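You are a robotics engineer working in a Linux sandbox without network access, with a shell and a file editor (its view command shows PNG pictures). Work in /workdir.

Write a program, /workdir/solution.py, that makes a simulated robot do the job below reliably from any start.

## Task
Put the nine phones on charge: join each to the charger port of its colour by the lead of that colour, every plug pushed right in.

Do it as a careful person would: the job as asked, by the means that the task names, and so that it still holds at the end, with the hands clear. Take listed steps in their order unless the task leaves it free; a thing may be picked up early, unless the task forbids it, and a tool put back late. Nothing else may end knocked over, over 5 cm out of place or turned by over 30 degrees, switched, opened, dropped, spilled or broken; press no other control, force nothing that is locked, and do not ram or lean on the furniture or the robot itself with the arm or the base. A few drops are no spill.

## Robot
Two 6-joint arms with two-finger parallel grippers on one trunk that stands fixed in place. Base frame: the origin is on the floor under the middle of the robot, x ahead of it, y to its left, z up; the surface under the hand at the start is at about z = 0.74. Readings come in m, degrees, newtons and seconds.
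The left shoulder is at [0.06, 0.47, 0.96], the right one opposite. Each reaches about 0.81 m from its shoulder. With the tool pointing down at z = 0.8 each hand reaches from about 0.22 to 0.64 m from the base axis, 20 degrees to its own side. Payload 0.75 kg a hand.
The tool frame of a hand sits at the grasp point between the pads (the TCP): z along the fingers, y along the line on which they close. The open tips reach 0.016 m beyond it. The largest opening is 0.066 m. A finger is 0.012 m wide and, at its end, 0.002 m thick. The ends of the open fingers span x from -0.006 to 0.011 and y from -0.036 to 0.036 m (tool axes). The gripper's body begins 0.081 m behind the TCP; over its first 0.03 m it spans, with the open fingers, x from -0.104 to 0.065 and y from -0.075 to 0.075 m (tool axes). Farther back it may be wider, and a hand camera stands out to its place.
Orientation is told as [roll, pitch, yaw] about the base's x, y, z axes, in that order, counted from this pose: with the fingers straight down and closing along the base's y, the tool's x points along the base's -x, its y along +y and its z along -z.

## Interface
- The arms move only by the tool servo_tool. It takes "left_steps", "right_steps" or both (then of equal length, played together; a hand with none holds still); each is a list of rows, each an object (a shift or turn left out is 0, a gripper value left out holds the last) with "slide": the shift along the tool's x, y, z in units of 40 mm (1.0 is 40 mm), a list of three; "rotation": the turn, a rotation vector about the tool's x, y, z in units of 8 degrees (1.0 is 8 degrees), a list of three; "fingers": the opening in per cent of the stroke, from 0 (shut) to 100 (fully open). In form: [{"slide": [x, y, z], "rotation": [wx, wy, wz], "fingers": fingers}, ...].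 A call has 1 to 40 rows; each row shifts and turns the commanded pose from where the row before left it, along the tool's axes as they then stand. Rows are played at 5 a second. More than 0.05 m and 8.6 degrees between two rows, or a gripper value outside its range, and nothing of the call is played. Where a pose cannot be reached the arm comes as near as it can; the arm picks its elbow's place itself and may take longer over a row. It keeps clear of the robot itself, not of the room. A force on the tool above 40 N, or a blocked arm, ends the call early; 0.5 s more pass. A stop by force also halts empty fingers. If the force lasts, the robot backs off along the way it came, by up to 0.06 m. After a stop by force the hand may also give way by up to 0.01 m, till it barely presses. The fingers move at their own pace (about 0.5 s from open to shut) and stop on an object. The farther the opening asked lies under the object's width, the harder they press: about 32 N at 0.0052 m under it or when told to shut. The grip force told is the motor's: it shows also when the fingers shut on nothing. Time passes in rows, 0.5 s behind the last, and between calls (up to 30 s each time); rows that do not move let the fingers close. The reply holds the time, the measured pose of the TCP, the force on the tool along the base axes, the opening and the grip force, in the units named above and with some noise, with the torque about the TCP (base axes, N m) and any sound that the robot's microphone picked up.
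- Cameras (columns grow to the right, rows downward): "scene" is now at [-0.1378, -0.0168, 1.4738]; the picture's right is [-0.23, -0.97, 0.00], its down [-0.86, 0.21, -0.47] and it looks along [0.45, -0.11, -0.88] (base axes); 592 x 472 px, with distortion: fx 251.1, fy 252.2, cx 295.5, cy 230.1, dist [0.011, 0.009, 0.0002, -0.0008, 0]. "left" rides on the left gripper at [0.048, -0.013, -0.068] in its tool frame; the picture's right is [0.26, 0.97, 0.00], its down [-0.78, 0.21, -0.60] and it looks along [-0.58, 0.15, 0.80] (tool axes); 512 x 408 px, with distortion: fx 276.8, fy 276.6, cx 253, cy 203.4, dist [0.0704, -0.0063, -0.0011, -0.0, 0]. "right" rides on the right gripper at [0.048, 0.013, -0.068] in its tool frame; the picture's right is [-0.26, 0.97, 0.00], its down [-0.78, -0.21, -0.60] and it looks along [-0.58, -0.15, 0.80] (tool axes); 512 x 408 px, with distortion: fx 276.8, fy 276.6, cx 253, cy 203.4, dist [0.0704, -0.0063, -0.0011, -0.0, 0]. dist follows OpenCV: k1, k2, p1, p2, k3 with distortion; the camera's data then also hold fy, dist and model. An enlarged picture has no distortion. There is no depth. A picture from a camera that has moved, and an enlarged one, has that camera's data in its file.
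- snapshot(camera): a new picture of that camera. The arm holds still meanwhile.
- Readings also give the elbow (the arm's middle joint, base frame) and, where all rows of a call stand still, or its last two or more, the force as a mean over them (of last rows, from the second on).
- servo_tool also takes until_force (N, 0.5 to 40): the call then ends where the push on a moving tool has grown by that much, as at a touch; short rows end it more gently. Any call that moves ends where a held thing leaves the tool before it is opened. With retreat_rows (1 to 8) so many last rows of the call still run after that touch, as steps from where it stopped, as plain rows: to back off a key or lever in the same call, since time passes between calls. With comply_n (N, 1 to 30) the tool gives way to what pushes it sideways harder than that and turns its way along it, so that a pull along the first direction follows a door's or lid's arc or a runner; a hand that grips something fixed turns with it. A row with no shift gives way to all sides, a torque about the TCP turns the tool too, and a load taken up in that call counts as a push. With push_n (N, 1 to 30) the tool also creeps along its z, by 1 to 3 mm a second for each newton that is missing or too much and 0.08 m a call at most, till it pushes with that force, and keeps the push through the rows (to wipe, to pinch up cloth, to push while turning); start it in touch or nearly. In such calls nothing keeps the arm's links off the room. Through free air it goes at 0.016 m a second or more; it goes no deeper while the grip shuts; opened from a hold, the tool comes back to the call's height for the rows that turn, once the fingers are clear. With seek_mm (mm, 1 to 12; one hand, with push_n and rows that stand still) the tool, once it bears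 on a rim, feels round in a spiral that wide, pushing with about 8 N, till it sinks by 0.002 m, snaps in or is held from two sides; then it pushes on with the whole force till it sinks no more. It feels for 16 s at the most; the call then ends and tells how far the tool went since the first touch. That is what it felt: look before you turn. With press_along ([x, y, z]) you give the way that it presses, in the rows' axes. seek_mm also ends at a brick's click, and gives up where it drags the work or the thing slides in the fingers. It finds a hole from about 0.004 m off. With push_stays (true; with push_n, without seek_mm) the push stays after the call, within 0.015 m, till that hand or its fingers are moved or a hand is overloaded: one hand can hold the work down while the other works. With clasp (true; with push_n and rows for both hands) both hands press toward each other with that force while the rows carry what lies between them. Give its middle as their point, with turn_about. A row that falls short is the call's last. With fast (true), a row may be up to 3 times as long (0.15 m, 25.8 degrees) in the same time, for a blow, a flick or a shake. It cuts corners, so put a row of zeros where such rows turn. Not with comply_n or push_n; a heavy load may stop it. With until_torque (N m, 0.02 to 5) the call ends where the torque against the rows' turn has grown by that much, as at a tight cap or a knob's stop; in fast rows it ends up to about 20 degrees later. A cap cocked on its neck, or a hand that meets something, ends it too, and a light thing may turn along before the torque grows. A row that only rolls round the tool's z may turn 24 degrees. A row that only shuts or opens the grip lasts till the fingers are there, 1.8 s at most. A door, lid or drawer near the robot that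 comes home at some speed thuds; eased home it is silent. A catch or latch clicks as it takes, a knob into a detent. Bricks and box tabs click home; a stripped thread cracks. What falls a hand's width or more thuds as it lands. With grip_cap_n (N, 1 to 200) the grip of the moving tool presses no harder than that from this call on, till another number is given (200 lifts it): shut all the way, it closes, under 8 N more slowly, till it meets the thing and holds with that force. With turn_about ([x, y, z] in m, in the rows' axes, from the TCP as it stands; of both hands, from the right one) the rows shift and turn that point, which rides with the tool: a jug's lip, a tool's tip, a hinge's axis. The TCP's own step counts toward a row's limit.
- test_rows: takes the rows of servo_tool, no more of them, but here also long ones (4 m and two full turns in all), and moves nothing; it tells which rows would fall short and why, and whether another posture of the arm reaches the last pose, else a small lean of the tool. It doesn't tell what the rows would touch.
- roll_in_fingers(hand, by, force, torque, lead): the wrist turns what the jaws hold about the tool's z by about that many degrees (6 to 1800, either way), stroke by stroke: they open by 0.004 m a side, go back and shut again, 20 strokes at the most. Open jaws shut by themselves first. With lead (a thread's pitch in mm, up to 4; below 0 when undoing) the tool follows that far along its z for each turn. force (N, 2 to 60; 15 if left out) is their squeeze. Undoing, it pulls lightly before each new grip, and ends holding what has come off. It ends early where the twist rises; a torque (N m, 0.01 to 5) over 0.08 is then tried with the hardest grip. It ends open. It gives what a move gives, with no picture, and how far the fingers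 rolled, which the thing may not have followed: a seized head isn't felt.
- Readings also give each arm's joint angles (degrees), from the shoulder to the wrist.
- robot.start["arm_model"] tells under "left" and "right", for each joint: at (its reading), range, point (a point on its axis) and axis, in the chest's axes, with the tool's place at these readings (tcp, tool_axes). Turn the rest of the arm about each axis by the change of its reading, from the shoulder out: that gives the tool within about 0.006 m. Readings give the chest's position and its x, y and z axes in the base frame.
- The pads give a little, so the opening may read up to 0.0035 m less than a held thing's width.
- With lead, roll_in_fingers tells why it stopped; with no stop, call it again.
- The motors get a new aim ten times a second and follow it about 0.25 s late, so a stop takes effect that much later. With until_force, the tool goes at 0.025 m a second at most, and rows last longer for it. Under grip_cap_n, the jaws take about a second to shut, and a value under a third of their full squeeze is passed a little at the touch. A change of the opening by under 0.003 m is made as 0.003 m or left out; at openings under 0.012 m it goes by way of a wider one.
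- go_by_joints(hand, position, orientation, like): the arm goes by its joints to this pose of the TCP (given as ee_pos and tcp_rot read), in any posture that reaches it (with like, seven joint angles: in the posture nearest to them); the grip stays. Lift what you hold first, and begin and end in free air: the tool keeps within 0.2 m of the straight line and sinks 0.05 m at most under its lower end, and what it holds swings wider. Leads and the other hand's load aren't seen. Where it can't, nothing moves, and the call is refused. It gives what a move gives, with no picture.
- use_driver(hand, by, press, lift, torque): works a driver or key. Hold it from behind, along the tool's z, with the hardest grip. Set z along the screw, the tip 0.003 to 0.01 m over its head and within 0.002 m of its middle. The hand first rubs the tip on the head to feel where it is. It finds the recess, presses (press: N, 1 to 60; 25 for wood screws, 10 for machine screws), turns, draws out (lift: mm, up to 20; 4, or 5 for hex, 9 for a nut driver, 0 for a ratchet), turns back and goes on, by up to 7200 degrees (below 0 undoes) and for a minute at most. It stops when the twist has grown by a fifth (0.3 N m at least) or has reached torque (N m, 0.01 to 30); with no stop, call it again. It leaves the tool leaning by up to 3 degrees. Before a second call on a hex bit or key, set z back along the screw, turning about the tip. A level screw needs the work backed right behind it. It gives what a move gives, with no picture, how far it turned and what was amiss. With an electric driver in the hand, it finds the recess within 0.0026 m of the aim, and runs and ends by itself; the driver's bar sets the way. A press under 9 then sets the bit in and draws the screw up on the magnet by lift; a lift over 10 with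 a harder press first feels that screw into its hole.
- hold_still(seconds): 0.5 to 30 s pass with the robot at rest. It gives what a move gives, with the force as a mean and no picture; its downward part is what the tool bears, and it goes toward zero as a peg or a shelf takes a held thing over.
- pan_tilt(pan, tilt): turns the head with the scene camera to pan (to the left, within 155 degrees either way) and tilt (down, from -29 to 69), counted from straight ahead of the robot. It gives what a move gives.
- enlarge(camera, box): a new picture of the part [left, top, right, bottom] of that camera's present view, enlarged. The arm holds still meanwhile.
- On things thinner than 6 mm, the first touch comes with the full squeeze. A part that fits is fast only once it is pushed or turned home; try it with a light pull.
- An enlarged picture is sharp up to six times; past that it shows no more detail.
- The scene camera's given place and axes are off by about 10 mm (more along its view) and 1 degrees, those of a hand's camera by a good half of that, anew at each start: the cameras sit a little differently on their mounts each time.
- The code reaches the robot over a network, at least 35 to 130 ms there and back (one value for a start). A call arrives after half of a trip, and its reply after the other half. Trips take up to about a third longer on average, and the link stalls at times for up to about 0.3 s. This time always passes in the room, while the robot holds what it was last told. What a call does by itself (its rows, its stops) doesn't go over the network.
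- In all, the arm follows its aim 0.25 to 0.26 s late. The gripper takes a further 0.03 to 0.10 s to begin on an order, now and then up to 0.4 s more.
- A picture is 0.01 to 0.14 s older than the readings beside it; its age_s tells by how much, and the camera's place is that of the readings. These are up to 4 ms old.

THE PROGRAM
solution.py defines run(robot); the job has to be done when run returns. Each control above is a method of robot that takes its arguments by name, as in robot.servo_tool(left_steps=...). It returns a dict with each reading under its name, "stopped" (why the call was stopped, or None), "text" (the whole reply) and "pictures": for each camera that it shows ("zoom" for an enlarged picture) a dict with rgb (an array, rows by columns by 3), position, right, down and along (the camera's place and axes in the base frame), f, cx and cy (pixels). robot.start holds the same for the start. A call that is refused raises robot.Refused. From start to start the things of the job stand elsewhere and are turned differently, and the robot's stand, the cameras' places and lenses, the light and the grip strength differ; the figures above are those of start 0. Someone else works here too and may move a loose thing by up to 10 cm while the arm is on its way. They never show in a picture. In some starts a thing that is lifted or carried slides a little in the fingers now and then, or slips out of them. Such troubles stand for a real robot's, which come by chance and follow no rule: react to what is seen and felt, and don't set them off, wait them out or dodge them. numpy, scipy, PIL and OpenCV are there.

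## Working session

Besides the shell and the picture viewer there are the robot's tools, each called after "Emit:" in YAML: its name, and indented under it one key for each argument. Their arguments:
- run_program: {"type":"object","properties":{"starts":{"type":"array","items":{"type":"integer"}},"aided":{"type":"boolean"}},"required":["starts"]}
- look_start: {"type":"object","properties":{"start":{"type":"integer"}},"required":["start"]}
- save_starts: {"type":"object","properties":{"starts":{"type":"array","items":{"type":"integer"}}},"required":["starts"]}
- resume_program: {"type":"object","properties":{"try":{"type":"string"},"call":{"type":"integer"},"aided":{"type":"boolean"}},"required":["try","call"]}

Start 0 reads:
time: 0.0
left_ee_pos: [0.2807, 0.0688, 1.0648]
left_tcp_rot: [1.1, 0.7, -0.2]
left_contact_force: [-0.6, -1.4, 0.4]
left_moment: [0.03, 0.0, -0.02]
left_width: 0.0659
left_gripper_force: 0.1
left_joint angles: [61.2, 21.8, 0.0, 59.1, 0.1, 100.5, 60.9]
left_elbow: [0.1401, 0.324, 1.217]
right_ee_pos: [0.3072, -0.1742, 1.0526]
right_tcp_rot: [-0.8, 0.9, 0.3]
right_contact_force: [0.0, -0.1, 0.5]
right_moment: [-0.01, -0.03, 0.01]
right_width: 0.0659
right_gripper_force: 0.0
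right_joint angles: [50.0, 5.8, 0.0, 84.2, 0.2, 91.2, 49.7]
right_elbow: [0.1179, -0.4012, 1.2519]
chest position: [0.0001, 0.0001, 0.9601]
chest axes: [[1.0, 0.0004, 0.0], [-0.0004, 1.0, 0.0], [0.0, 0.0, 1.0]]
head pan, tilt: [-13.6, 62.1]
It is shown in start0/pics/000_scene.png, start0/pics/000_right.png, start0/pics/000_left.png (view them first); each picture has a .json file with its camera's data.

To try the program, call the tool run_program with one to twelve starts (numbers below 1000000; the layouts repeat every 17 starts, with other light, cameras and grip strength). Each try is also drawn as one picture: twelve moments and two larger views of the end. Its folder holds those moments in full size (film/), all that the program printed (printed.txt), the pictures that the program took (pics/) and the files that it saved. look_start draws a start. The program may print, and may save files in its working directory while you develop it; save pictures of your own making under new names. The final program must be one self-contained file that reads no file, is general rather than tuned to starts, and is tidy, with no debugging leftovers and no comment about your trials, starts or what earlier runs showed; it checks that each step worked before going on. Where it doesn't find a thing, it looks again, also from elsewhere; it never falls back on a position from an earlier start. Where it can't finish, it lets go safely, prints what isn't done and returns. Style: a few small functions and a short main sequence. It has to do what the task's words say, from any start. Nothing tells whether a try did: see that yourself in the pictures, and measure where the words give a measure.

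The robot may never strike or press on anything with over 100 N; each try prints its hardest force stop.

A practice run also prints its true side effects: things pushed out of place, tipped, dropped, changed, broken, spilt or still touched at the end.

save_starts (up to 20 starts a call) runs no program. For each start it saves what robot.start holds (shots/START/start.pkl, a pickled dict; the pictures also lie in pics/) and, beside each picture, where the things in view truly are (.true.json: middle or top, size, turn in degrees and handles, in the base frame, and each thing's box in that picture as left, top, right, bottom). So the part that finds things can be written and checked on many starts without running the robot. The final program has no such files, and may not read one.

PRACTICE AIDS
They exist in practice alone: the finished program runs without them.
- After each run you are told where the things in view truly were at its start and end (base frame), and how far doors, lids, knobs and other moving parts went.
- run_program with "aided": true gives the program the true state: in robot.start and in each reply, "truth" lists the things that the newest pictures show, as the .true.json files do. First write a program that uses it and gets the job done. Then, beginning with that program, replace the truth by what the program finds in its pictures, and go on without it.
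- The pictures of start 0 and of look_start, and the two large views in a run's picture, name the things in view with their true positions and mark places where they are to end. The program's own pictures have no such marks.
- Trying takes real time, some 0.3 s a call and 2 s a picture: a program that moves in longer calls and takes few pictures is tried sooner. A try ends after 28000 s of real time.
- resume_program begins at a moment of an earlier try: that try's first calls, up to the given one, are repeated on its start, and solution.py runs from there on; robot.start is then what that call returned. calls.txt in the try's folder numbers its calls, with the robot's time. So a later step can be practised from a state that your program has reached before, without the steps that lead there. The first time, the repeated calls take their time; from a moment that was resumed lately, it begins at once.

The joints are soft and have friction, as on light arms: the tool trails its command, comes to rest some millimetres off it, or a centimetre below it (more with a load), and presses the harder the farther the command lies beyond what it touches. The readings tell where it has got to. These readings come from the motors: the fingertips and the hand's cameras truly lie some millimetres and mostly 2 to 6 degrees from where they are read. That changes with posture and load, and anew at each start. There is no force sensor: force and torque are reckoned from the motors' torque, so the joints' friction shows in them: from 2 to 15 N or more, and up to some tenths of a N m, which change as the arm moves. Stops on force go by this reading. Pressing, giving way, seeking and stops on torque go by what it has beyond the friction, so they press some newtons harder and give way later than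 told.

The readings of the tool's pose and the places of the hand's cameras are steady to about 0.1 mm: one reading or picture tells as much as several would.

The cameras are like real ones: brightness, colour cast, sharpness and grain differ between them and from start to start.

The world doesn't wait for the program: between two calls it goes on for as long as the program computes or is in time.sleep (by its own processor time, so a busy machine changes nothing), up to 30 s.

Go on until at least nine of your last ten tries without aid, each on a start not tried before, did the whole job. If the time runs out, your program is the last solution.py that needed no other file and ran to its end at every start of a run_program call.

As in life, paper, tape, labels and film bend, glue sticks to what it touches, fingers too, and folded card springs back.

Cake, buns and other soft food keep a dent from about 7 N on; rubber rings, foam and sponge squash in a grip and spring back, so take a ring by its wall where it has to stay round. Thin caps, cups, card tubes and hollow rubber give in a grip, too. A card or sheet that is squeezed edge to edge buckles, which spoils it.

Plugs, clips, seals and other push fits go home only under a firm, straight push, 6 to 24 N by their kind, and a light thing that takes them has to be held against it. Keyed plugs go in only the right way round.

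```bash
cd /workdir; ls -laR . | head -50; cat start0/pics/*.json; nproc; free -g; python3 -V; pip list 2>/dev/null
```

```text
.:
total 16
drwxr-xr-x  4 agent agent 4096 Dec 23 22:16 .
drwxr-xr-x 22 root  root  4096 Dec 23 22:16 ..
drwxr-xr-x  2 agent agent 4096 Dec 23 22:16 pics
drwxr-xr-x  3 agent agent 4096 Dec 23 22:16 start0

./pics:
total 8
drwxr-xr-x 2 agent agent 4096 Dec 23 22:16 .
drwxr-xr-x 4 agent agent 4096 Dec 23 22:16 ..

./start0:
total 12
drwxr-xr-x 3 agent agent 4096 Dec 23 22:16 .
drwxr-xr-x 4 agent agent 4096 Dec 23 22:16 ..
drwxr-xr-x 2 agent agent 4096 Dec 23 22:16 pics

./start0/pics:
total 988
drwxr-xr-x 2 agent agent   4096 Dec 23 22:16 .
drwxr-xr-x 3 agent agent   4096 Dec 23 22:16 ..
-rw-r--r-- 1 agent agent    273 Jan  1  1970 000_left.json
-rw-r--r-- 1 agent agent 283191 Jan  1  1970 000_left.png
-rw-r--r-- 1 agent agent    275 Jan  1  1970 000_right.json
-rw-r--r-- 1 agent agent 288416 Jan  1  1970 000_right.png
-rw-r--r-- 1 agent agent    276 Jan  1  1970 000_scene.json
-rw-r--r-- 1 agent agent 409806 Jan  1  1970 000_scene.png
{"position": [0.2331, 0.0541, 1.133], "right": [-0.2535, 0.9671, 0.0219], "down": [0.7837, 0.192, 0.5908], "along": [0.5671, 0.1669, -0.8065], "f": 276.8, "cx": 253.0, "cy": 203.4, "fy": 276.6, "dist": [0.0704, -0.0063, -0.0011, -0.0, 0], "model": "radial", "age_s": 0.034}{"position": [0.26, -0.1609, 1.1209], "right": [0.2501, 0.9681, -0.0185], "down": [0.7862, -0.1919, 0.5875], "along": [0.5651, -0.1615, -0.809], "f": 276.8, "cx": 253.0, "cy": 203.4, "fy": 276.6, "dist": [0.0704, -0.0063, -0.0011, -0.0, 0], "model": "radial", "age_s": 0.035}{"position": [-0.1378, -0.0168, 1.4738], "right": [-0.2349, -0.972, 0.0], "down": [-0.8592, 0.2076, -0.4676], "along": [0.4545, -0.1098, -0.8839], "f": 251.1, "cx": 295.5, "cy":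 230.1, "fy": 252.2, "dist": [0.011, 0.009, 0.0002, -0.0008, 0], "model": "radial", "age_s": 0.027}2
               total        used        free      shared  buff/cache   available
Mem:               3           0           3           0           0           3
Swap:              0           0           0
Python 3.13.15
```

View /workdir/start0/pics/000_scene.png

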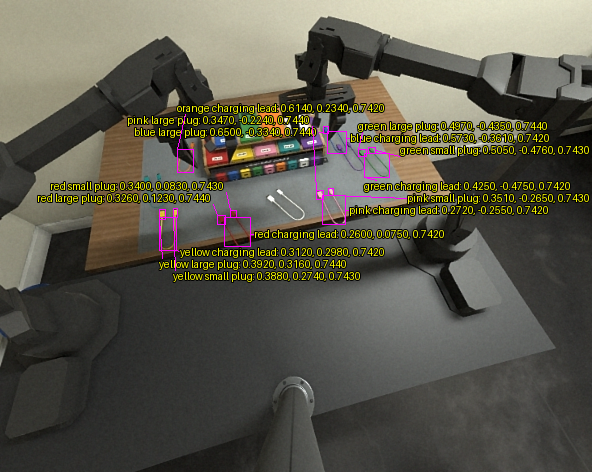

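View /workdir/start0/pics/000_right.png

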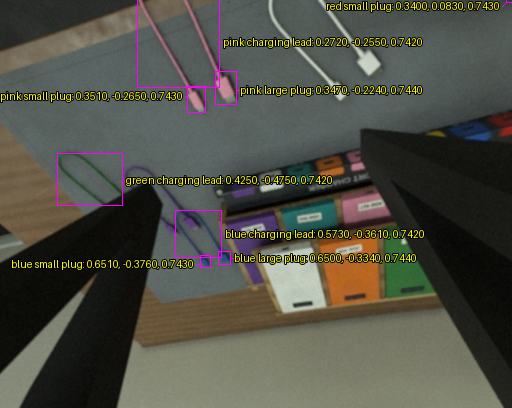

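View /workdir/start0/pics/000_left.png

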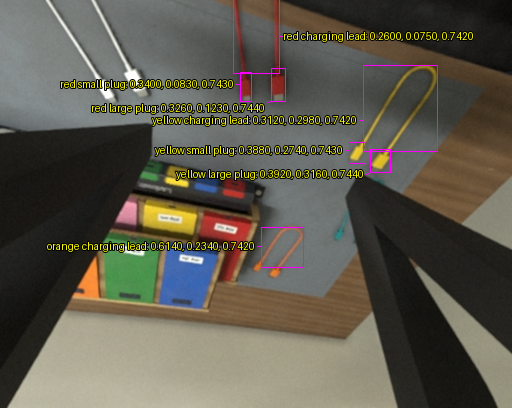

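Emit:
save_starts:
  starts: [0,1,2,3,4,5,6,7,8,9,10,11,12,13,14,15,16]

```text
shots/0: start.pkl, pics/000_scene.true.json, pics/000_right.true.json, pics/000_left.true.json
shots/1: start.pkl, pics/000_scene.true.json, pics/000_right.true.json, pics/000_left.true.json
shots/2: start.pkl, pics/000_scene.true.json, pics/000_right.true.json, pics/000_left.true.json
shots/3: start.pkl, pics/000_scene.true.json, pics/000_right.true.json, pics/000_left.true.json
shots/4: start.pkl, pics/000_scene.true.json, pics/000_right.true.json, pics/000_left.true.json
shots/5: start.pkl, pics/000_scene.true.json, pics/000_right.true.json, pics/000_left.true.json
shots/6: start.pkl, pics/000_scene.true.json, pics/000_right.true.json, pics/000_left.true.json
shots/7: start.pkl, pics/000_scene.true.json, pics/000_right.true.json, pics/000_left.true.json
shots/8: start.pkl, pics/000_scene.true.json, pics/000_right.true.json, pics/000_left.true.json
shots/9: start.pkl, pics/000_scene.true.json, pics/000_right.true.json, pics/000_left.true.json
shots/10: start.pkl, pics/000_scene.true.json, pics/000_right.true.json, pics/000_left.true.json
shots/11: start.pkl, pics/000_scene.true.json, pics/000_right.true.json, pics/000_left.true.json
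shots/12: start.pkl, pics/000_scene.true.json, pics/000_right.true.json, pics/000_left.true.json
shots/13: start.pkl, pics/000_scene.true.json, pics/000_right.true.json, pics/000_left.true.json
shots/14: start.pkl, pics/000_scene.true.json, pics/000_right.true.json, pics/000_left.true.json
shots/15: start.pkl, pics/000_scene.true.json, pics/000_right.true.json, pics/000_left.true.json
shots/16: start.pkl, pics/000_scene.true.json, pics/000_right.true.json, pics/000_left.true.json
```

```bash
cd /workdir; ls -R shots | head -30; ls pics | head; python3 -c "
import numpy, scipy, cv2, PIL; print(numpy.__version__, scipy.__version__, cv2.__version__, PIL.__version__)
import importlib
for m in ['matplotlib','sklearn','skimage','torch','numba','mujoco']:
    try: importlib.import_module(m); print(m,'ok')
    except Exception as e: print(m,'no')
"; which gcc g++ cc
```

```text
shots:
0
1
10
11
12
13
14
15
16
2
3
4
5
6
7
8
9

shots/0:
pics
start.pkl

shots/0/pics:
000_left.json
000_left.png
000_left.true.json
000_right.json
000_right.png
000_right.true.json
2.3.5 1.16.1 4.12.0 12.3.0
matplotlib no
sklearn no
skimage no
torch no
numba no
mujoco okwhich: no gcc in (/usr/local/sbin:/usr/local/bin:/usr/sbin:/usr/bin:/sbin:/bin)
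which: no g++ in (/usr/local/sbin:/usr/local/bin:/usr/sbin:/usr/bin:/sbin:/bin)
which: no cc in (/usr/local/sbin:/usr/local/bin:/usr/sbin:/usr/bin:/sbin:/bin)
```

```bash
cd /workdir; cat shots/0/pics/000_scene.true.json; echo; python3 -c "
import pickle
d=pickle.load(open('shots/0/start.pkl','rb'))
for k,v in d.items():
    if k=='pictures':
        for c,p in v.items(): print(c,{a:(b.shape if hasattr(b,'shape') and b.ndim>1 else b) for a,b in p.items()})
    else: print(k,v)
"
```

```text
{"time_s": 0.0, "things": [{"name": "red charging lead", "centre": [0.26, 0.075, 0.742], "corners": [[0.213, 0.074, 0.741], [0.225, 0.044, 0.741], [0.324, 0.077, 0.743], [0.309, 0.116, 0.744]], "top_z": 0.744, "box": [224, 217, 250, 246]}, {"name": "red large plug", "centre": [0.326, 0.123, 0.744], "size": [0.016, 0.008, 0.039], "yaw": -69.0, "tilt": 90, "foot_top_z": [0.74, 0.748], "box": [217, 215, 225, 224]}, {"name": "red small plug", "centre": [0.34, 0.083, 0.743], "size": [0.012, 0.007, 0.034], "yaw": -69.0, "tilt": 90, "foot_top_z": [0.74, 0.746], "box": [230, 210, 236, 217]}, {"name": "blue charging lead", "centre": [0.573, -0.361, 0.742], "corners": [[0.527, -0.348, 0.742], [0.529, -0.381, 0.742], [0.635, -0.378, 0.743], [0.632, -0.336, 0.744]], "top_z": 0.744, "box": [327, 131, 346, 153]}, {"name": "blue large plug", "centre": [0.65, -0.334, 0.744], "size": [0.016, 0.008, 0.039], "yaw": -86.0, "tilt": 90, "foot_top_z": [0.74, 0.748], "box": [323, 126, 328, 133]}, {"name": "blue small plug", "centre": [0.651, -0.376, 0.743], "size": [0.012, 0.007, 0.034], "yaw": -86.0, "tilt": 90, "foot_top_z": [0.74, 0.746]}, {"name": "yellow charging lead", "centre": [0.312, 0.298, 0.742], "corners": [[0.267, 0.284, 0.742], [0.372, 0.275, 0.743], [0.374, 0.316, 0.744], [0.268, 0.316, 0.742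]], "top_z": 0.744, "box": [159, 217, 176, 250]}, {"name": "yellow large plug", "centre": [0.392, 0.316, 0.744], "size": [0.016, 0.008, 0.039], "yaw": -92.0, "tilt": 90, "foot_top_z": [0.74, 0.748], "box": [159, 209, 165, 219]}, {"name": "yellow small plug", "centre": [0.388, 0.274, 0.743], "size": [0.012, 0.007, 0.034], "yaw": -92.0, "tilt": 90, "foot_top_z": [0.74, 0.746], "box": [173, 208, 177, 217]}, {"name": "green charging lead", "centre": [0.425, -0.475, 0.742], "corners": [[0.378, -0.47, 0.742], [0.386, -0.501, 0.742], [0.489, -0.48, 0.743], [0.479, -0.439, 0.744]], "top_z": 0.744, "box": [364, 153, 389, 177]}, {"name": "green large plug", "centre": [0.497, -0.435, 0.744], "size": [0.016, 0.008, 0.039], "yaw": -76.0, "tilt": 90, "foot_top_z": [0.74, 0.748], "box": [358, 149, 366, 156]}, {"name": "green small plug", "centre": [0.505, -0.476, 0.743], "size": [0.012, 0.007, 0.034], "yaw": -76.0, "tilt": 90, "foot_top_z": [0.74, 0.746], "box": [368, 147, 375, 153]}, {"name": "pink charging lead", "centre": [0.272, -0.255, 0.742], "corners": [[0.225, -0.245, 0.742], [0.23, -0.277, 0.742], [0.335, -0.268, 0.743], [0.329, -0.226, 0.744]], "top_z": 0.744, "box": [322, 195, 345, 224]}, {"name": "pink large plug", "centre": [0.347, -0.224, 0.744], "size": [0.016, 0.008, 0.039], "yaw": -82.0, "tilt": 90, "foot_top_z": [0.74, 0.748], "box": [316, 190, 323, 199]}, {"name": "pink small plug", "centre": [0.351, -0.265, 0.743], "size": [0.012, 0.007, 0.034], "yaw": -82.0, "tilt": 90, "foot_top_z": [0.74, 0.746], "box": [328, 188, 333, 195]}, {"name": "orange charging lead", "centre": [0.614, 0.234, 0.742], "corners": [[0.568, 0.225, 0.742], [0.671, 0.205, 0.743], [0.677, 0.246, 0.744], [0.573, 0.257, 0.742]], "top_z": 0.744, "box": [177, 149, 193, 172]}]}
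stopped None
text time: 0.0
left_ee_pos: [0.2807, 0.0688, 1.0648]
left_tcp_rot: [1.1, 0.7, -0.2]
left_contact_force: [-0.6, -1.4, 0.4]
left_moment: [0.03, 0.0, -0.02]
left_width: 0.0659
left_gripper_force: 0.1
left_joint angles: [61.2, 21.8, 0.0, 59.1, 0.1, 100.5, 60.9]
left_elbow: [0.1401, 0.324, 1.217]
right_ee_pos: [0.3072, -0.1742, 1.0526]
right_tcp_rot: [-0.8, 0.9, 0.3]
right_contact_force: [0.0, -0.1, 0.5]
right_moment: [-0.01, -0.03, 0.01]
right_width: 0.0659
right_gripper_force: 0.0
right_joint angles: [50.0, 5.8, 0.0, 84.2, 0.2, 91.2, 49.7]
right_elbow: [0.1179, -0.4012, 1.2519]
chest position: [0.0001, 0.0001, 0.9601]
chest axes: [[1.0, 0.0004, 0.0], [-0.0004, 1.0, 0.0], [0.0, 0.0, 1.0]]
head pan, tilt: [-13.6, 62.1]
time 0.0
left_ee_pos [0.2807, 0.0688, 1.0648]
left_tcp_rot [1.1, 0.7, -0.2]
left_contact_force [-0.6, -1.4, 0.4]
left_moment [0.03, 0.0, -0.02]
left_width 0.0659
left_gripper_force 0.1
left_joint angles [61.2, 21.8, 0.0, 59.1, 0.1, 100.5, 60.9]
left_elbow [0.1401, 0.324, 1.217]
right_ee_pos [0.3072, -0.1742, 1.0526]
right_tcp_rot [-0.8, 0.9, 0.3]
right_contact_force [0.0, -0.1, 0.5]
right_moment [-0.01, -0.03, 0.01]
right_width 0.0659
right_gripper_force 0.0
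right_joint angles [50.0, 5.8, 0.0, 84.2, 0.2, 91.2, 49.7]
right_elbow [0.1179, -0.4012, 1.2519]
chest position [0.0001, 0.0001, 0.9601]
chest axes [[1.0, 0.0004, 0.0], [-0.0004, 1.0, 0.0], [0.0, 0.0, 1.0]]
head pan, tilt [-13.6, 62.1]
scene {'position': array([-0.1378, -0.0168,  1.4738]), 'right': array([-0.2349, -0.972 ,  0.    ]), 'down': array([-0.8592,  0.2076, -0.4676]), 'along': array([ 0.4545, -0.1098, -0.8839]), 'f': 251.1, 'cx': 295.5, 'cy': 230.1, 'fy': 252.2, 'dist': array([ 0.011 ,  0.009 ,  0.0002, -0.0008,  0.    ]), 'model': 'radial', 'age_s': 0.027, 'rgb': (472, 592, 3)}
right {'position': array([ 0.26  , -0.1609,  1.1209]), 'right': array([ 0.2501,  0.9681, -0.0185]), 'down': array([ 0.7862, -0.1919,  0.5875]), 'along': array([ 0.5651, -0.1615, -0.809 ]), 'f': 276.8, 'cx': 253.0, 'cy': 203.4, 'fy': 276.6, 'dist': array([ 0.0704, -0.0063, -0.0011, -0.    ,  0.    ]), 'model': 'radial', 'age_s': 0.035, 'rgb': (408, 512, 3)}
left {'position': array([0.2331, 0.0541, 1.133 ]), 'right': array([-0.2535,  0.9671,  0.0219]), 'down': array([0.7837, 0.192 , 0.5908]), 'along': array([ 0.5671,  0.1669, -0.8065]), 'f': 276.8, 'cx': 253.0, 'cy': 203.4, 'fy': 276.6, 'dist': array([ 0.0704, -0.0063, -0.0011, -0.    ,  0.    ]), 'model': 'radial', 'age_s': 0.034, 'rgb': (408, 512, 3)}
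arm_model {'left': {'at': [61.16, 21.75, 0.0, 59.06, 0.1, 100.53, 60.9], 'range': [[-175.0, 175.0], [-104.0, 70.0], [0.0, 0.0], [2.0, 178.0], [-175.0, 175.0], [-105.0, 126.0], [-175.0, 175.0]], 'point': [[0.06, 0.47, -0.0481], [0.06, 0.47, 0.0], [0.06, 0.47, 0.0], [0.1403, 0.3242, 0.2566], [0.2356, 0.1512, 0.2885], [0.2832, 0.0647, 0.3044], [0.2818, 0.0668, 0.1997]], 'axis': [[0.0, 0.0, -1.0], [0.8759, 0.4824, 0.0], [0.0, 0.0, 0.0], [0.8759, 0.4824, 0.0], [-0.4762, 0.8647, -0.1596], [0.8761, 0.4822, -0.0017], [0.0128, -0.0198, 0.9997]], 'slides': [False, False, False, False, False, False, False], 'tcp': [0.2807, 0.0687, 0.1047], 'tool_axes': [[-0.9999, 0.0039, 0.0121], [0.0041, 0.9998, 0.0197], [-0.012, 0.0198, -0.9997]]}, 'right': {'at': [50.01, 5.82, 0.0, 84.18, 0.16, 91.21, 49.72], 'range': [[-175.0, 175.0], [-104.0, 70.0], [0.0, 0.0], [2.0, 178.0], [-175.0, 175.0], [-105.0, 126.0], [-175.0, 175.0]], 'point': [[0.06, -0.47, -0.048], [0.06, -0.47, 0.0], [0.06, -0.47, 0.0], [0.1176, -0.4013, 0.2924], [0.2462, -0.2481, 0.2924], [0.3104, -0.1714, 0.2924], [0.3088, -0.173, 0.1877]], 'axis': [[0.0, 0.0, 1.0], [-0.7662, 0.6426, 0.0], [0.0, 0.0, 0.0], [-0.7662, 0.6426, 0.0], [0.6426, 0.7662, -0.0001], [-0.7662, 0.6426, 0.0028], [-0.0158, -0.0145, -0.9998]], 'slides': [False, False, False, False, False, False, False], 'tcp': [0.3073, -0.1743, 0.0927], 'tool_axes': [[-0.9999, -0.0043, 0.0151], [-0.0045, 0.9999, -0.0144], [-0.015, -0.0145, -0.9998]]}}
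```

View /workdir/shots/0/pics/000_scene.png

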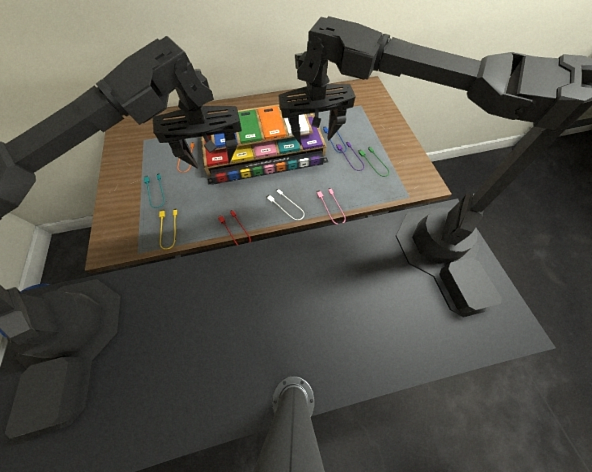

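```bash
cd /workdir; cat > solution.py <<'EOF'
import numpy as np, pickle
from PIL import Image
def run(robot):
    print(robot.start.get('truth'))
    r=robot.enlarge(camera='scene', box=[195,95,345,215])
    print(r['text']); print({k:v for k,v in r['pictures']['zoom'].items() if k!='rgb'}, r['pictures']['zoom']['rgb'].shape)
    r=robot.enlarge(camera='scene', box=[120,60,420,300])
    r=robot.enlarge(camera='left', box=[90,150,290,320])
    print(r['text']); print({k:v for k,v in r['pictures']['zoom'].items() if k!='rgb'}, r['pictures']['zoom']['rgb'].shape)
    r=robot.enlarge(camera='right', box=[200,130,420,330])
    r=robot.enlarge(camera='right', box=[310,30,410,120])
    print(r.get('truth'))
    r=robot.servo_tool(left_steps=[{'slide':[0,1,0]}]*5,right_steps=[{'slide':[0,-1,0]}]*5)
    print(r['text']); print(list(r['pictures'].keys())); print(list(r.keys()))
    r=robot.enlarge(camera='scene', box=[195,95,345,215])
    r=robot.enlarge(camera='scene', box=[200,140,280,200])
    r=robot.snapshot(camera='scene')
    print(r['text']); print(list(r['pictures'].keys()))
    print([a for a in dir(robot) if not a.startswith('_')])
EOF
```

```text
(no output)
```

Emit:
run_program:
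  starts: [0]
  aided: true

```text
start 0: the program ran to its end; ended at 3 s after 9 calls; force stops 0; side effects: none; picture: runs/002_start0/film.png
truly, at the start (base frame, m): red charging lead middle [0.26, 0.075, 0.742]; red large plug middle [0.326, 0.123, 0.744], turned -69.0 degrees; red small plug middle [0.34, 0.083, 0.743], turned -69.0 degrees; blue charging lead middle [0.573, -0.361, 0.742]; blue large plug middle [0.65, -0.334, 0.744], turned -86.0 degrees; blue small plug middle [0.651, -0.376, 0.743], turned -86.0 degrees; yellow charging lead middle [0.312, 0.298, 0.742]; yellow large plug middle [0.392, 0.316, 0.744], turned -92.0 degrees; yellow small plug middle [0.388, 0.274, 0.743], turned -92.0 degrees; green charging lead middle [0.425, -0.475, 0.742]; green large plug middle [0.497, -0.435, 0.744], turned -76.0 degrees; green small plug middle [0.505, -0.476, 0.743], turned -76.0 degrees; pink charging lead middle [0.272, -0.255, 0.742]; pink large plug middle [0.347, -0.224, 0.744], turned -82.0 degrees; pink small plug middle [0.351, -0.265, 0.743], turned -82.0 degrees; orange charging lead middle [0.614, 0.234, 0.742]
truly, at the end (base frame, m): red charging lead middle [0.26, 0.075, 0.742]; red large plug middle [0.326, 0.123, 0.744], turned -69.0 degrees; red small plug middle [0.34, 0.083, 0.743], turned -69.0 degrees; blue charging lead middle [0.573, -0.361, 0.742]; blue large plug middle [0.65, -0.334, 0.744], turned -86.0 degrees; blue small plug middle [0.651, -0.376, 0.743], turned -86.0 degrees; yellow charging lead middle [0.312, 0.298, 0.742]; yellow large plug middle [0.392, 0.316, 0.744], turned -92.0 degrees; yellow small plug middle [0.388, 0.274, 0.743], turned -92.0 degrees; green charging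 lead middle [0.425, -0.475, 0.742]; green large plug middle [0.497, -0.435, 0.744], turned -76.0 degrees; green small plug middle [0.505, -0.476, 0.743], turned -76.0 degrees; pink charging lead middle [0.272, -0.255, 0.742]; pink large plug middle [0.347, -0.224, 0.744], turned -82.0 degrees; pink small plug middle [0.351, -0.265, 0.743], turned -82.0 degrees; orange charging lead middle [0.614, 0.234, 0.742]
, 'centre': [0.425, -0.475, 0.742], 'corners': [[0.378, -0.47, 0.742], [0.386, -0.501, 0.742], [0.489, -0.48, 0.743], [0.479, -0.439, 0.744]], 'top_z': 0.744}, {'name': 'green large plug', 'centre': [0.497, -0.435, 0.744], 'size': [0.016, 0.008, 0.039], 'yaw': -76.0, 'tilt': 90, 'foot_top_z': [0.74, 0.748]}, {'name': 'green small plug', 'centre': [0.505, -0.476, 0.743], 'size': [0.012, 0.007, 0.034], 'yaw': -76.0, 'tilt': 90, 'foot_top_z': [0.74, 0.746]}, {'name': 'pink charging lead', 'centre': [0.272, -0.255, 0.742], 'corners': [[0.225, -0.245, 0.742], [0.23, -0.277, 0.742], [0.335, -0.268, 0.743], [0.329, -0.226, 0.744]], 'top_z': 0.744}, {'name': 'pink large plug', 'centre': [0.347, -0.224, 0.744], 'size': [0.016, 0.008, 0.039], 'yaw': -82.0, 'tilt': 90, 'foot_top_z': [0.74, 0.748]}, {'name': 'pink small plug', 'centre': [0.351, -0.265, 0.743], 'size': [0.012, 0.007, 0.034], 'yaw': -82.0, 'tilt': 90, 'foot_top_z': [0.74, 0.746]}, {'name': 'orange charging lead', 'centre': [0.614, 0.234, 0.742], 'corners': [[0.568, 0.225, 0.742], [0.671, 0.205, 0.743], [0.677, 0.246, 0.744], [0.573, 0.257, 0.742]], 'top_z': 0.744}]
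time: 2.3
left_ee_pos: [0.2822, 0.267, 1.0685]
left_tcp_rot: [0.8, 0.9, -0.1]
left_contact_force: [5.0, -5.9, 2.5]
left_moment: [0.02, 0.05, 0.04]
left_width: 0.0659
left_gripper_force: 0.0
left_joint angles: [42.4, -10.3, 0.0, 99.8, 0.0, 91.6, 42.2]
left_elbow: [0.064, 0.467, 1.2661]
right_ee_pos: [0.3101, -0.372, 1.0557]
right_tcp_rot: [-0.2, 1.0, 0.1]
right_contact_force: [6.0, 2.6, 2.2]
right_moment: [0.08, -0.09, -0.1]
right_width: 0.0659
right_gripper_force: 0.1
right_joint angles: [21.3, -16.4, 0.0, 108.2, 0.1, 89.2, 21.2]
right_elbow: [0.0339, -0.4801, 1.265]
left joints allow a turn about the tool's z of: [210.0, -130.0]
right joints allow a turn about the tool's z of: [150.0, -190.0]
chest position: [0.0001, 0.0001, 0.9601]
chest axes: [[1.0, 0.0, 0.0], [0.0, 1.0, 0.0], [0.0, 0.0, 1.0]]
head pan, tilt: [-13.6, 62.1]
[]
['stopped', 'text', 'time', 'left_ee_pos', 'left_tcp_rot', 'left_contact_force', 'left_moment', 'left_width', 'left_gripper_force', 'left_joint angles', 'left_elbow', 'right_ee_pos', 'right_tcp_rot', 'right_contact_force', 'right_moment', 'right_width', 'right_gripper_force', 'right_joint angles', 'right_elbow', "left joints allow a turn about the tool's z of", "right joints allow a turn about the tool's z of", 'chest position', 'chest axes', 'head pan, tilt', 'truth', 'pictures']
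taken
['scene']
['Refused', 'start']
```

```bash
cd /workdir; ls -R runs/002_start0; cat runs/002_start0/calls.txt; cut -c1-400 runs/002_start0/printed.txt | head -20
```

```text
runs/002_start0:
calls.txt
film
film.png
pics
printed.txt
solution.py

runs/002_start0/film:
00_0s.png
01_0s.png
02_0s.png
03_3s.png
04_3s.png
05_3s.png
06_3s.png
07_3s.png
08_3s.png
09_3s.png
10_3s.png
11_3s.png

runs/002_start0/pics:
000_left.json
000_left.png
000_right.json
000_right.png
000_scene.json
000_scene.png
001_zoom.json
001_zoom.png
002_zoom.json
002_zoom.png
003_zoom.json
003_zoom.png
004_zoom.json
004_zoom.png
005_zoom.json
005_zoom.png
007_zoom.json
007_zoom.png
008_zoom.json
008_zoom.png
009_scene.json
009_scene.png
1 0.1 s enlarge
2 0.3 s enlarge
3 0.4 s enlarge
4 0.5 s enlarge
5 0.7 s enlarge
6 2.3 s servo_tool
7 2.4 s enlarge
8 2.6 s enlarge
9 2.7 s snapshot
[{'name': 'red charging lead', 'centre': [0.26, 0.075, 0.742], 'corners': [[0.213, 0.074, 0.741], [0.225, 0.044, 0.741], [0.324, 0.077, 0.743], [0.309, 0.116, 0.744]], 'top_z': 0.744}, {'name': 'red large plug', 'centre': [0.326, 0.123, 0.744], 'size': [0.016, 0.008, 0.039], 'yaw': -69.0, 'tilt': 90, 'foot_top_z': [0.74, 0.748]}, {'name': 'red small plug', 'centre': [0.34, 0.083, 0.743], 'size': [
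3.96 times; it has an f, cx and cy of its own
{'position': array([-0.1378, -0.0168,  1.4738]), 'right': array([-0.2353, -0.9719,  0.    ]), 'down': array([-0.8591,  0.208 , -0.4676]), 'along': array([ 0.4545, -0.11  , -0.8839]), 'f': 993.2, 'cx': 396.3, 'cy': 532.5, 'age_s': 0.037} (476, 592, 3)
2.43 times; it has an f, cx and cy of its own
{'position': array([0.2331, 0.054 , 1.133 ]), 'right': array([-0.2531,  0.9672,  0.0219]), 'down': array([0.7838, 0.1917, 0.5908]), 'along': array([ 0.5671,  0.1666, -0.8065]), 'f': 672.7, 'cx': 404.5, 'cy': 129.2, 'age_s': 0.046} (410, 512, 3)
[{'name': 'red charging lead', 'centre': [0.26, 0.075, 0.742], 'corners': [[0.213, 0.074, 0.741], [0.225, 0.044, 0.741], [0.324, 0.077, 0.743], [0.309, 0.116, 0.744]], 'top_z': 0.744}, {'name': 'red large plug', 'centre': [0.326, 0.123, 0.744], 'size': [0.016, 0.008, 0.039], 'yaw': -69.0, 'tilt': 90, 'foot_top_z': [0.74, 0.748]}, {'name': 'red small plug', 'centre': [0.34, 0.083, 0.743], 'size': [
time: 2.3
left_ee_pos: [0.2822, 0.267, 1.0685]
left_tcp_rot: [0.8, 0.9, -0.1]
left_contact_force: [5.0, -5.9, 2.5]
left_moment: [0.02, 0.05, 0.04]
left_width: 0.0659
left_gripper_force: 0.0
left_joint angles: [42.4, -10.3, 0.0, 99.8, 0.0, 91.6, 42.2]
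left_elbow: [0.064, 0.467, 1.2661]
right_ee_pos: [0.3101, -0.372, 1.0557]
right_tcp_rot: [-0.2, 1.0, 0.1]
right_contact_force: [6.0, 2.6, 2.2]
right_moment: [0.08, -0.09, -0.1]
right_width: 0.0659
```

View /workdir/runs/002_start0/film.png

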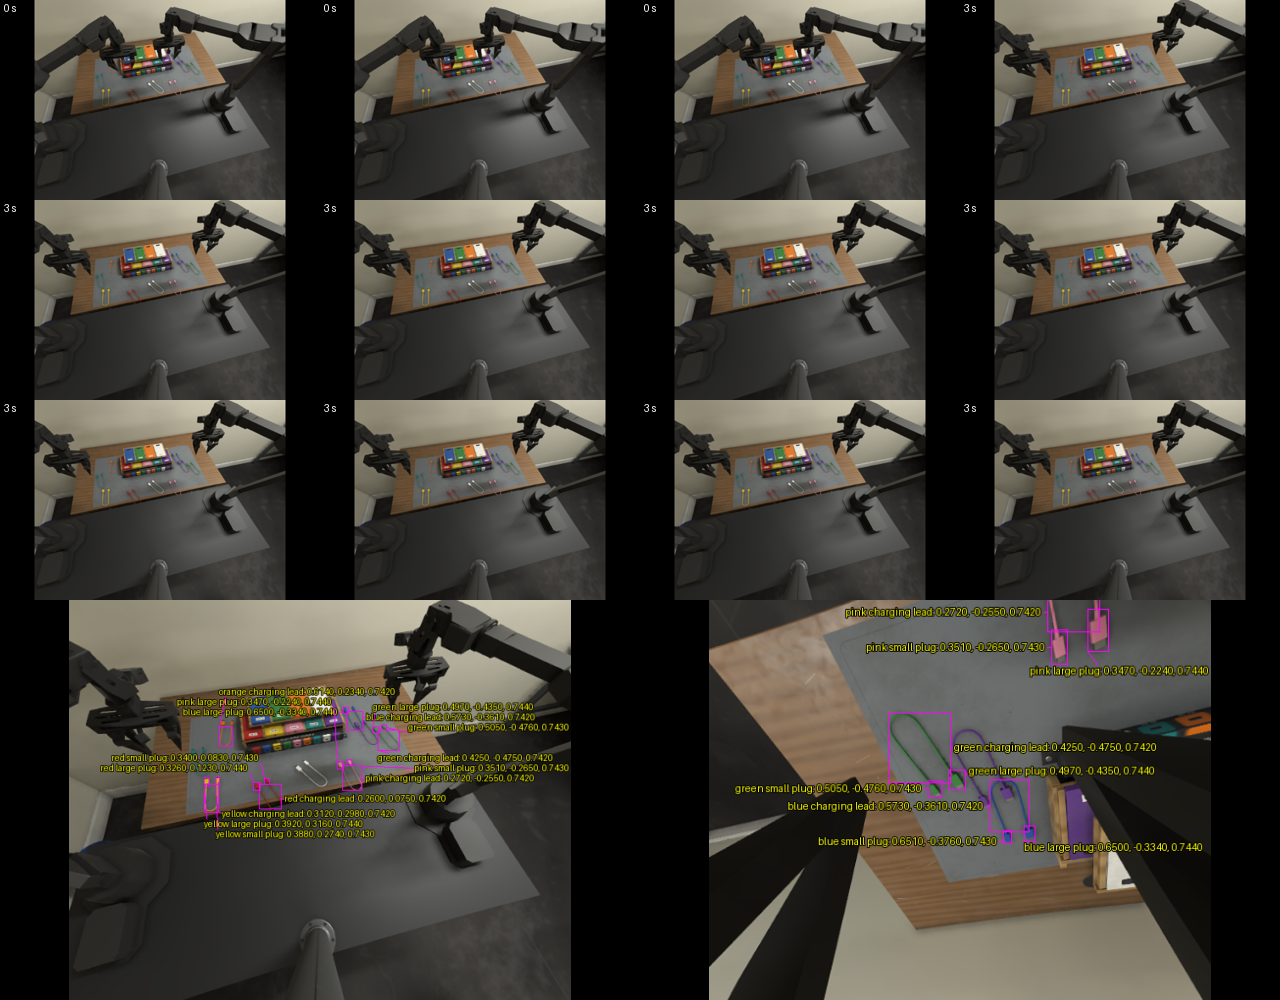

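View /workdir/runs/002_start0/pics/007_zoom.png

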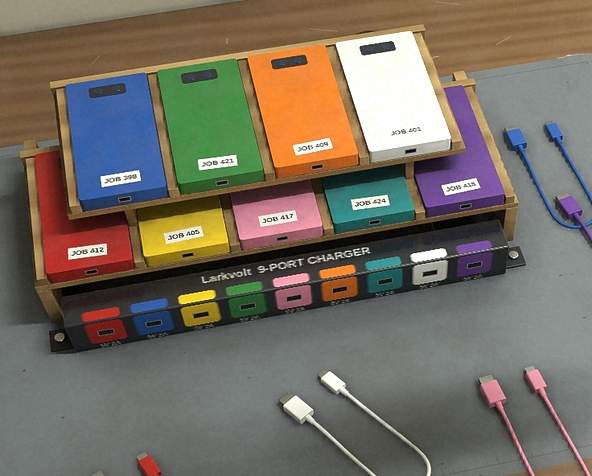

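View /workdir/runs/002_start0/pics/008_zoom.png

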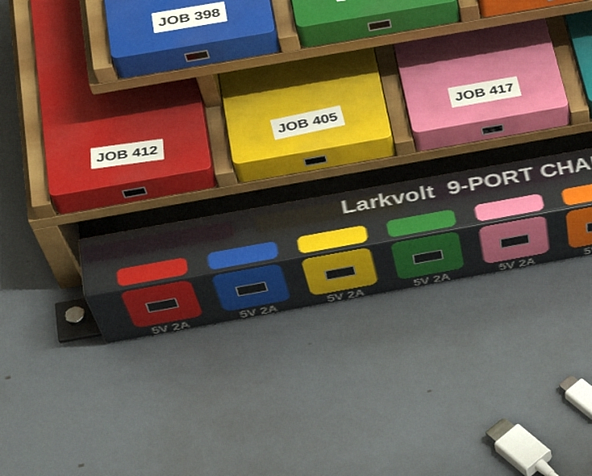

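View /workdir/runs/002_start0/pics/004_zoom.png

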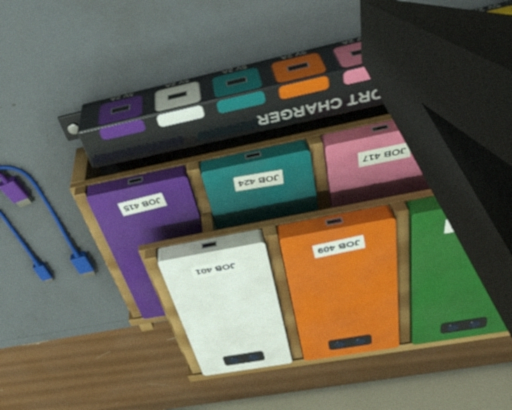

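View /workdir/runs/002_start0/pics/005_zoom.png

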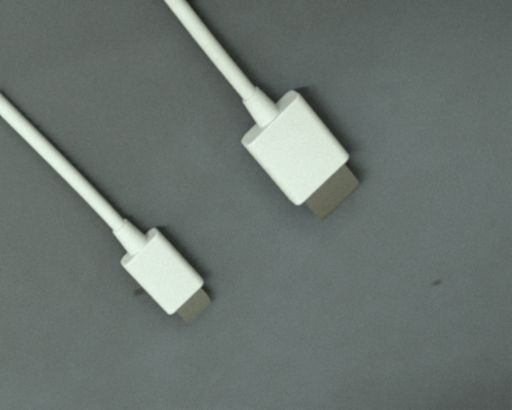

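```bash
cd /workdir; mkdir -p tmp; python3 -c "
import cv2, numpy as np
ims=[]
for s in range(17):
    im=cv2.imread(f'shots/{s}/pics/000_scene.png')
    im=cv2.resize(im,(444,354),interpolation=cv2.INTER_AREA)
    cv2.putText(im,str(s),(5,25),0,0.8,(0,0,255),2)
    ims.append(im)
ims.append(ims[0]*0)
cv2.imwrite('tmp/a.png',np.vstack([np.hstack(ims[i*3:i*3+3]) for i in range(3)]))
cv2.imwrite('tmp/b.png',np.vstack([np.hstack(ims[i*3:i*3+3]) for i in range(3,6)]))
import json,pickle
names=set()
for s in range(17):
    d=pickle.load(open(f'shots/{s}/start.pkl','rb'))
    th={}
    for c in ['scene','left','right']:
        for t in json.load(open(f'shots/{s}/pics/000_{c}.true.json'))['things']:
            th[t['name']]=t; names.add(t['name'])
    print(s,d['left_ee_pos'],d['right_ee_pos'],d['chest position'],d['head pan, tilt'],d['pictures']['scene']['position'], d['pictures']['scene']['f'],d['pictures']['left']['f'],d['pictures']['left']['rgb'].shape, d['arm_model']['left']['point'][1])
    print('    ',[(n.split()[0],t['centre'],t['yaw']) for n,t in th.items() if 'large' in n])
print(names)
"
```

```text
0 [0.2807, 0.0688, 1.0648] [0.3072, -0.1742, 1.0526] [0.0001, 0.0001, 0.9601] [-13.6, 62.1] [-0.1378 -0.0168  1.4738] 251.1 276.8 (408, 512, 3) [0.06, 0.47, 0.0]
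     [('red', [0.326, 0.123, 0.744], -69.0), ('blue', [0.65, -0.334, 0.744], -86.0), ('yellow', [0.392, 0.316, 0.744], -92.0), ('green', [0.497, -0.435, 0.744], -76.0), ('pink', [0.347, -0.224, 0.744], -82.0)]
1 [0.2706, 0.1041, 1.0647] [0.3968, -0.1247, 0.9601] [0.0, 0.0, 0.9599] [-2.3, 55.0] [-0.1263 -0.0033  1.4833] 239.9 276.8 (408, 512, 3) [0.06, 0.47, 0.0]
     [('red', [0.336, 0.243, 0.744], -92.0), ('blue', [0.484, -0.236, 0.744], -74.0), ('yellow', [0.392, 0.438, 0.744], -81.0), ('green', [0.523, -0.372, 0.744], -79.0), ('pink', [0.385, -0.114, 0.744], -86.0), ('orange', [0.665, 0.335, 0.744], -61.0)]
2 [0.3341, 0.1167, 1.0241] [0.3655, -0.2018, 1.0443] [0.0001, 0.0, 0.9599] [-6.1, 65.7] [-0.1414 -0.007   1.4695] 222.9 276.8 (408, 512, 3) [0.06, 0.47, 0.0]
     [('red', [0.319, 0.299, 0.744], -118.0), ('blue', [0.567, -0.292, 0.744], -72.0), ('yellow', [0.384, 0.359, 0.744], -84.0), ('green', [0.556, -0.422, 0.744], -79.0), ('pink', [0.302, -0.179, 0.744], -69.0), ('orange', [0.486, 0.308, 0.744], -86.0)]
3 [0.2666, 0.114, 1.0656] [0.3135, -0.1634, 1.0348] [0.0001, 0.0, 0.9602] [-6.0, 49.7] [-0.1204 -0.0092  1.491 ] 269.2 276.8 (408, 512, 3) [0.06, 0.47, 0.0]
     [('red', [0.43, 0.214, 0.744], -92.0), ('blue', [0.508, -0.273, 0.744], -111.0), ('yellow', [0.445, 0.414, 0.744], -103.0), ('green', [0.67, -0.367, 0.744], -115.0), ('pink', [0.345, -0.145, 0.744], -55.0)]
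4 [0.3631, 0.206, 1.0476] [0.3367, -0.1047, 1.0138] [0.0001, 0.0, 0.96] [-2.4, 45.6] [-0.1158 -0.0038  1.4974] 252.2 276.8 (408, 512, 3) [0.06, 0.47, 0.0]
     [('red', [0.325, 0.309, 0.744], -116.0), ('blue', [0.493, -0.258, 0.744], -112.0), ('yellow', [0.445, 0.485, 0.744], -86.0), ('green', [0.589, -0.364, 0.744], -58.0), ('pink', [0.432, -0.126, 0.744], -98.0)]
5 [0.3453, 0.0732, 1.0102] [0.3623, -0.2078, 1.0304] [0.0, 0.0001, 0.9599] [-8.5, 51.2] [-0.1227 -0.0126  1.4888] 226.8 276.8 (408, 512, 3) [0.06, 0.47, 0.0]
     [('red', [0.36, 0.121, 0.744], -67.0), ('blue', [0.489, -0.324, 0.744], -82.0), ('yellow', [0.385, 0.364, 0.744], -119.0), ('green', [0.616, -0.349, 0.744], -77.0), ('pink', [0.394, -0.317, 0.744], -128.0)]
6 [0.3141, 0.1642, 1.0898] [0.3236, -0.1411, 0.9909] [-0.0001, 0.0001, 0.96] [-1.7, 61.2] [-0.1346 -0.0023  1.4749] 260.0 276.8 (408, 512, 3) [0.06, 0.47, 0.0]
     [('red', [0.362, 0.342, 0.744], -111.0), ('blue', [0.528, -0.272, 0.744], -89.0), ('yellow', [0.421, 0.415, 0.744], -70.0), ('green', [0.706, -0.304, 0.744], -100.0), ('pink', [0.316, -0.214, 0.744], -102.0)]
7 [0.335, 0.1115, 1.0155] [0.3564, -0.2173, 1.0503] [-0.0002, 0.0, 0.9599] [-4.2, 56.0] [-0.1277 -0.0059  1.4818] 302.5 276.8 (408, 512, 3) [0.06, 0.47, 0.0]
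     [('red', [0.421, 0.23, 0.744], -114.0), ('blue', [0.584, -0.292, 0.744], -103.0), ('yellow', [0.544, 0.411, 0.744], -79.0), ('green', [0.498, -0.367, 0.744], -66.0), ('pink', [0.4, -0.261, 0.744], -70.0)]
8 [0.3463, 0.0663, 1.0041] [0.4032, -0.2917, 1.0298] [0.0002, 0.0, 0.9601] [-5.1, 45.3] [-0.1157 -0.0081  1.4978] 225.0 276.8 (408, 512, 3) [0.06, 0.47, 0.0]
     [('red', [0.427, 0.194, 0.744], -99.0), ('blue', [0.531, -0.385, 0.744], -72.0), ('yellow', [0.344, 0.301, 0.744], -97.0), ('green', [0.623, -0.529, 0.744], -60.0), ('pink', [0.405, -0.326, 0.744], -62.0), ('orange', [0.64, 0.179, 0.744], -94.0)]
9 [0.3238, 0.1434, 1.0229] [0.33, -0.1262, 1.019] [-0.0001, -0.0001, 0.9597] [-8.8, 47.9] [-0.119  -0.0136  1.4937] 237.8 276.8 (408, 512, 3) [0.06, 0.47, 0.0]
     [('red', [0.419, 0.346, 0.744], -61.0), ('blue', [0.552, -0.236, 0.744], -76.0), ('yellow', [0.349, 0.408, 0.744], -73.0), ('green', [0.663, -0.304, 0.744], -57.0), ('pink', [0.397, -0.246, 0.744], -66.0)]
10 [0.3273, 0.1334, 1.0065] [0.2716, -0.099, 1.0581] [-0.0001, -0.0, 0.9599] [-4.3, 45.2] [-0.1155 -0.0069  1.4979] 257.3 276.8 (408, 512, 3) [0.06, 0.47, 0.0]
     [('red', [0.367, 0.327, 0.744], -67.0), ('blue', [0.585, -0.261, 0.744], -122.0), ('yellow', [0.418, 0.402, 0.744], -68.0), ('green', [0.505, -0.342, 0.744], -57.0), ('pink', [0.354, -0.239, 0.744], -82.0)]
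11 [0.3676, 0.1994, 1.037] [0.2628, -0.1215, 1.0885] [-0.0001, -0.0002, 0.9601] [4.9, 53.3] [-0.1245  0.007   1.4858] 294.2 276.8 (408, 512, 3) [0.06, 0.47, 0.0]
     [('red', [0.29, 0.242, 0.744], -54.0), ('blue', [0.677, -0.243, 0.744], -56.0), ('yellow', [0.332, 0.397, 0.744], -84.0), ('green', [0.548, -0.307, 0.744], -64.0), ('pink', [0.422, -0.101, 0.744], -95.0)]
12 [0.2954, 0.1959, 1.0912] [0.273, -0.0966, 1.0792] [0.0001, -0.0001, 0.96] [9.9, 51.1] [-0.1229  0.0146  1.4888] 305.7 276.8 (408, 512, 3) [0.06, 0.47, 0.0]
     [('red', [0.422, 0.272, 0.744], -83.0), ('blue', [0.528, -0.179, 0.744], -100.0), ('yellow', [0.409, 0.523, 0.744], -71.0), ('green', [0.536, -0.277, 0.744], -72.0), ('pink', [0.311, -0.131, 0.744], -69.0)]
13 [0.2713, 0.1012, 1.0723] [0.3574, -0.2155, 1.0023] [0.0002, -0.0001, 0.96] [-2.9, 54.1] [-0.1252 -0.0042  1.4845] 265.0 276.8 (408, 512, 3) [0.06, 0.47, 0.0]
     [('red', [0.334, 0.212, 0.744], -102.0), ('blue', [0.53, -0.313, 0.744], -67.0), ('yellow', [0.386, 0.415, 0.744], -57.0), ('green', [0.682, -0.364, 0.744], -97.0), ('pink', [0.331, -0.219, 0.744], -71.0)]
14 [0.3267, 0.1361, 1.0347] [0.3292, -0.1266, 1.0234] [0.0001, -0.0, 0.96] [2.4, 47.8] [-0.118   0.0037  1.4939] 237.9 276.8 (408, 512, 3) [0.06, 0.47, 0.0]
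     [('red', [0.372, 0.252, 0.744], -117.0), ('blue', [0.636, -0.254, 0.744], -125.0), ('yellow', [0.45, 0.454, 0.744], -106.0), ('green', [0.489, -0.391, 0.744], -72.0), ('pink', [0.401, -0.206, 0.744], -107.0)]
15 [0.3317, 0.1217, 0.9926] [0.2703, -0.1025, 1.0745] [-0.0001, -0.0, 0.9599] [4.7, 55.1] [-0.1265  0.0067  1.4831] 279.0 276.8 (408, 512, 3) [0.06, 0.47, 0.0]
     [('red', [0.408, 0.294, 0.744], -70.0), ('blue', [0.63, -0.256, 0.744], -102.0), ('yellow', [0.345, 0.407, 0.744], -92.0), ('green', [0.701, -0.33, 0.744], -106.0), ('pink', [0.339, -0.194, 0.744], -117.0)]
16 [0.3496, 0.0504, 1.0201] [0.4171, -0.4319, 1.0526] [-0.0001, -0.0002, 0.9601] [-13.0, 63.2] [-0.1391 -0.0157  1.4725] 267.8 276.8 (408, 512, 3) [0.06, 0.47, 0.0]
     [('red', [0.316, 0.187, 0.744], -105.0), ('blue', [0.455, -0.414, 0.744], -86.0), ('yellow', [0.347, 0.309, 0.744], -119.0), ('green', [0.519, -0.473, 0.744], -77.0), ('pink', [0.394, -0.388, 0.744], -85.0)]
{'green large plug', 'yellow charging lead', 'red charging lead', 'green charging lead', 'pink large plug', 'red large plug', 'blue charging lead', 'yellow large plug', 'blue small plug', 'pink small plug', 'orange large plug', 'yellow small plug', 'blue large plug', 'red small plug', 'pink charging lead', 'green small plug', 'orange charging lead'}
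```

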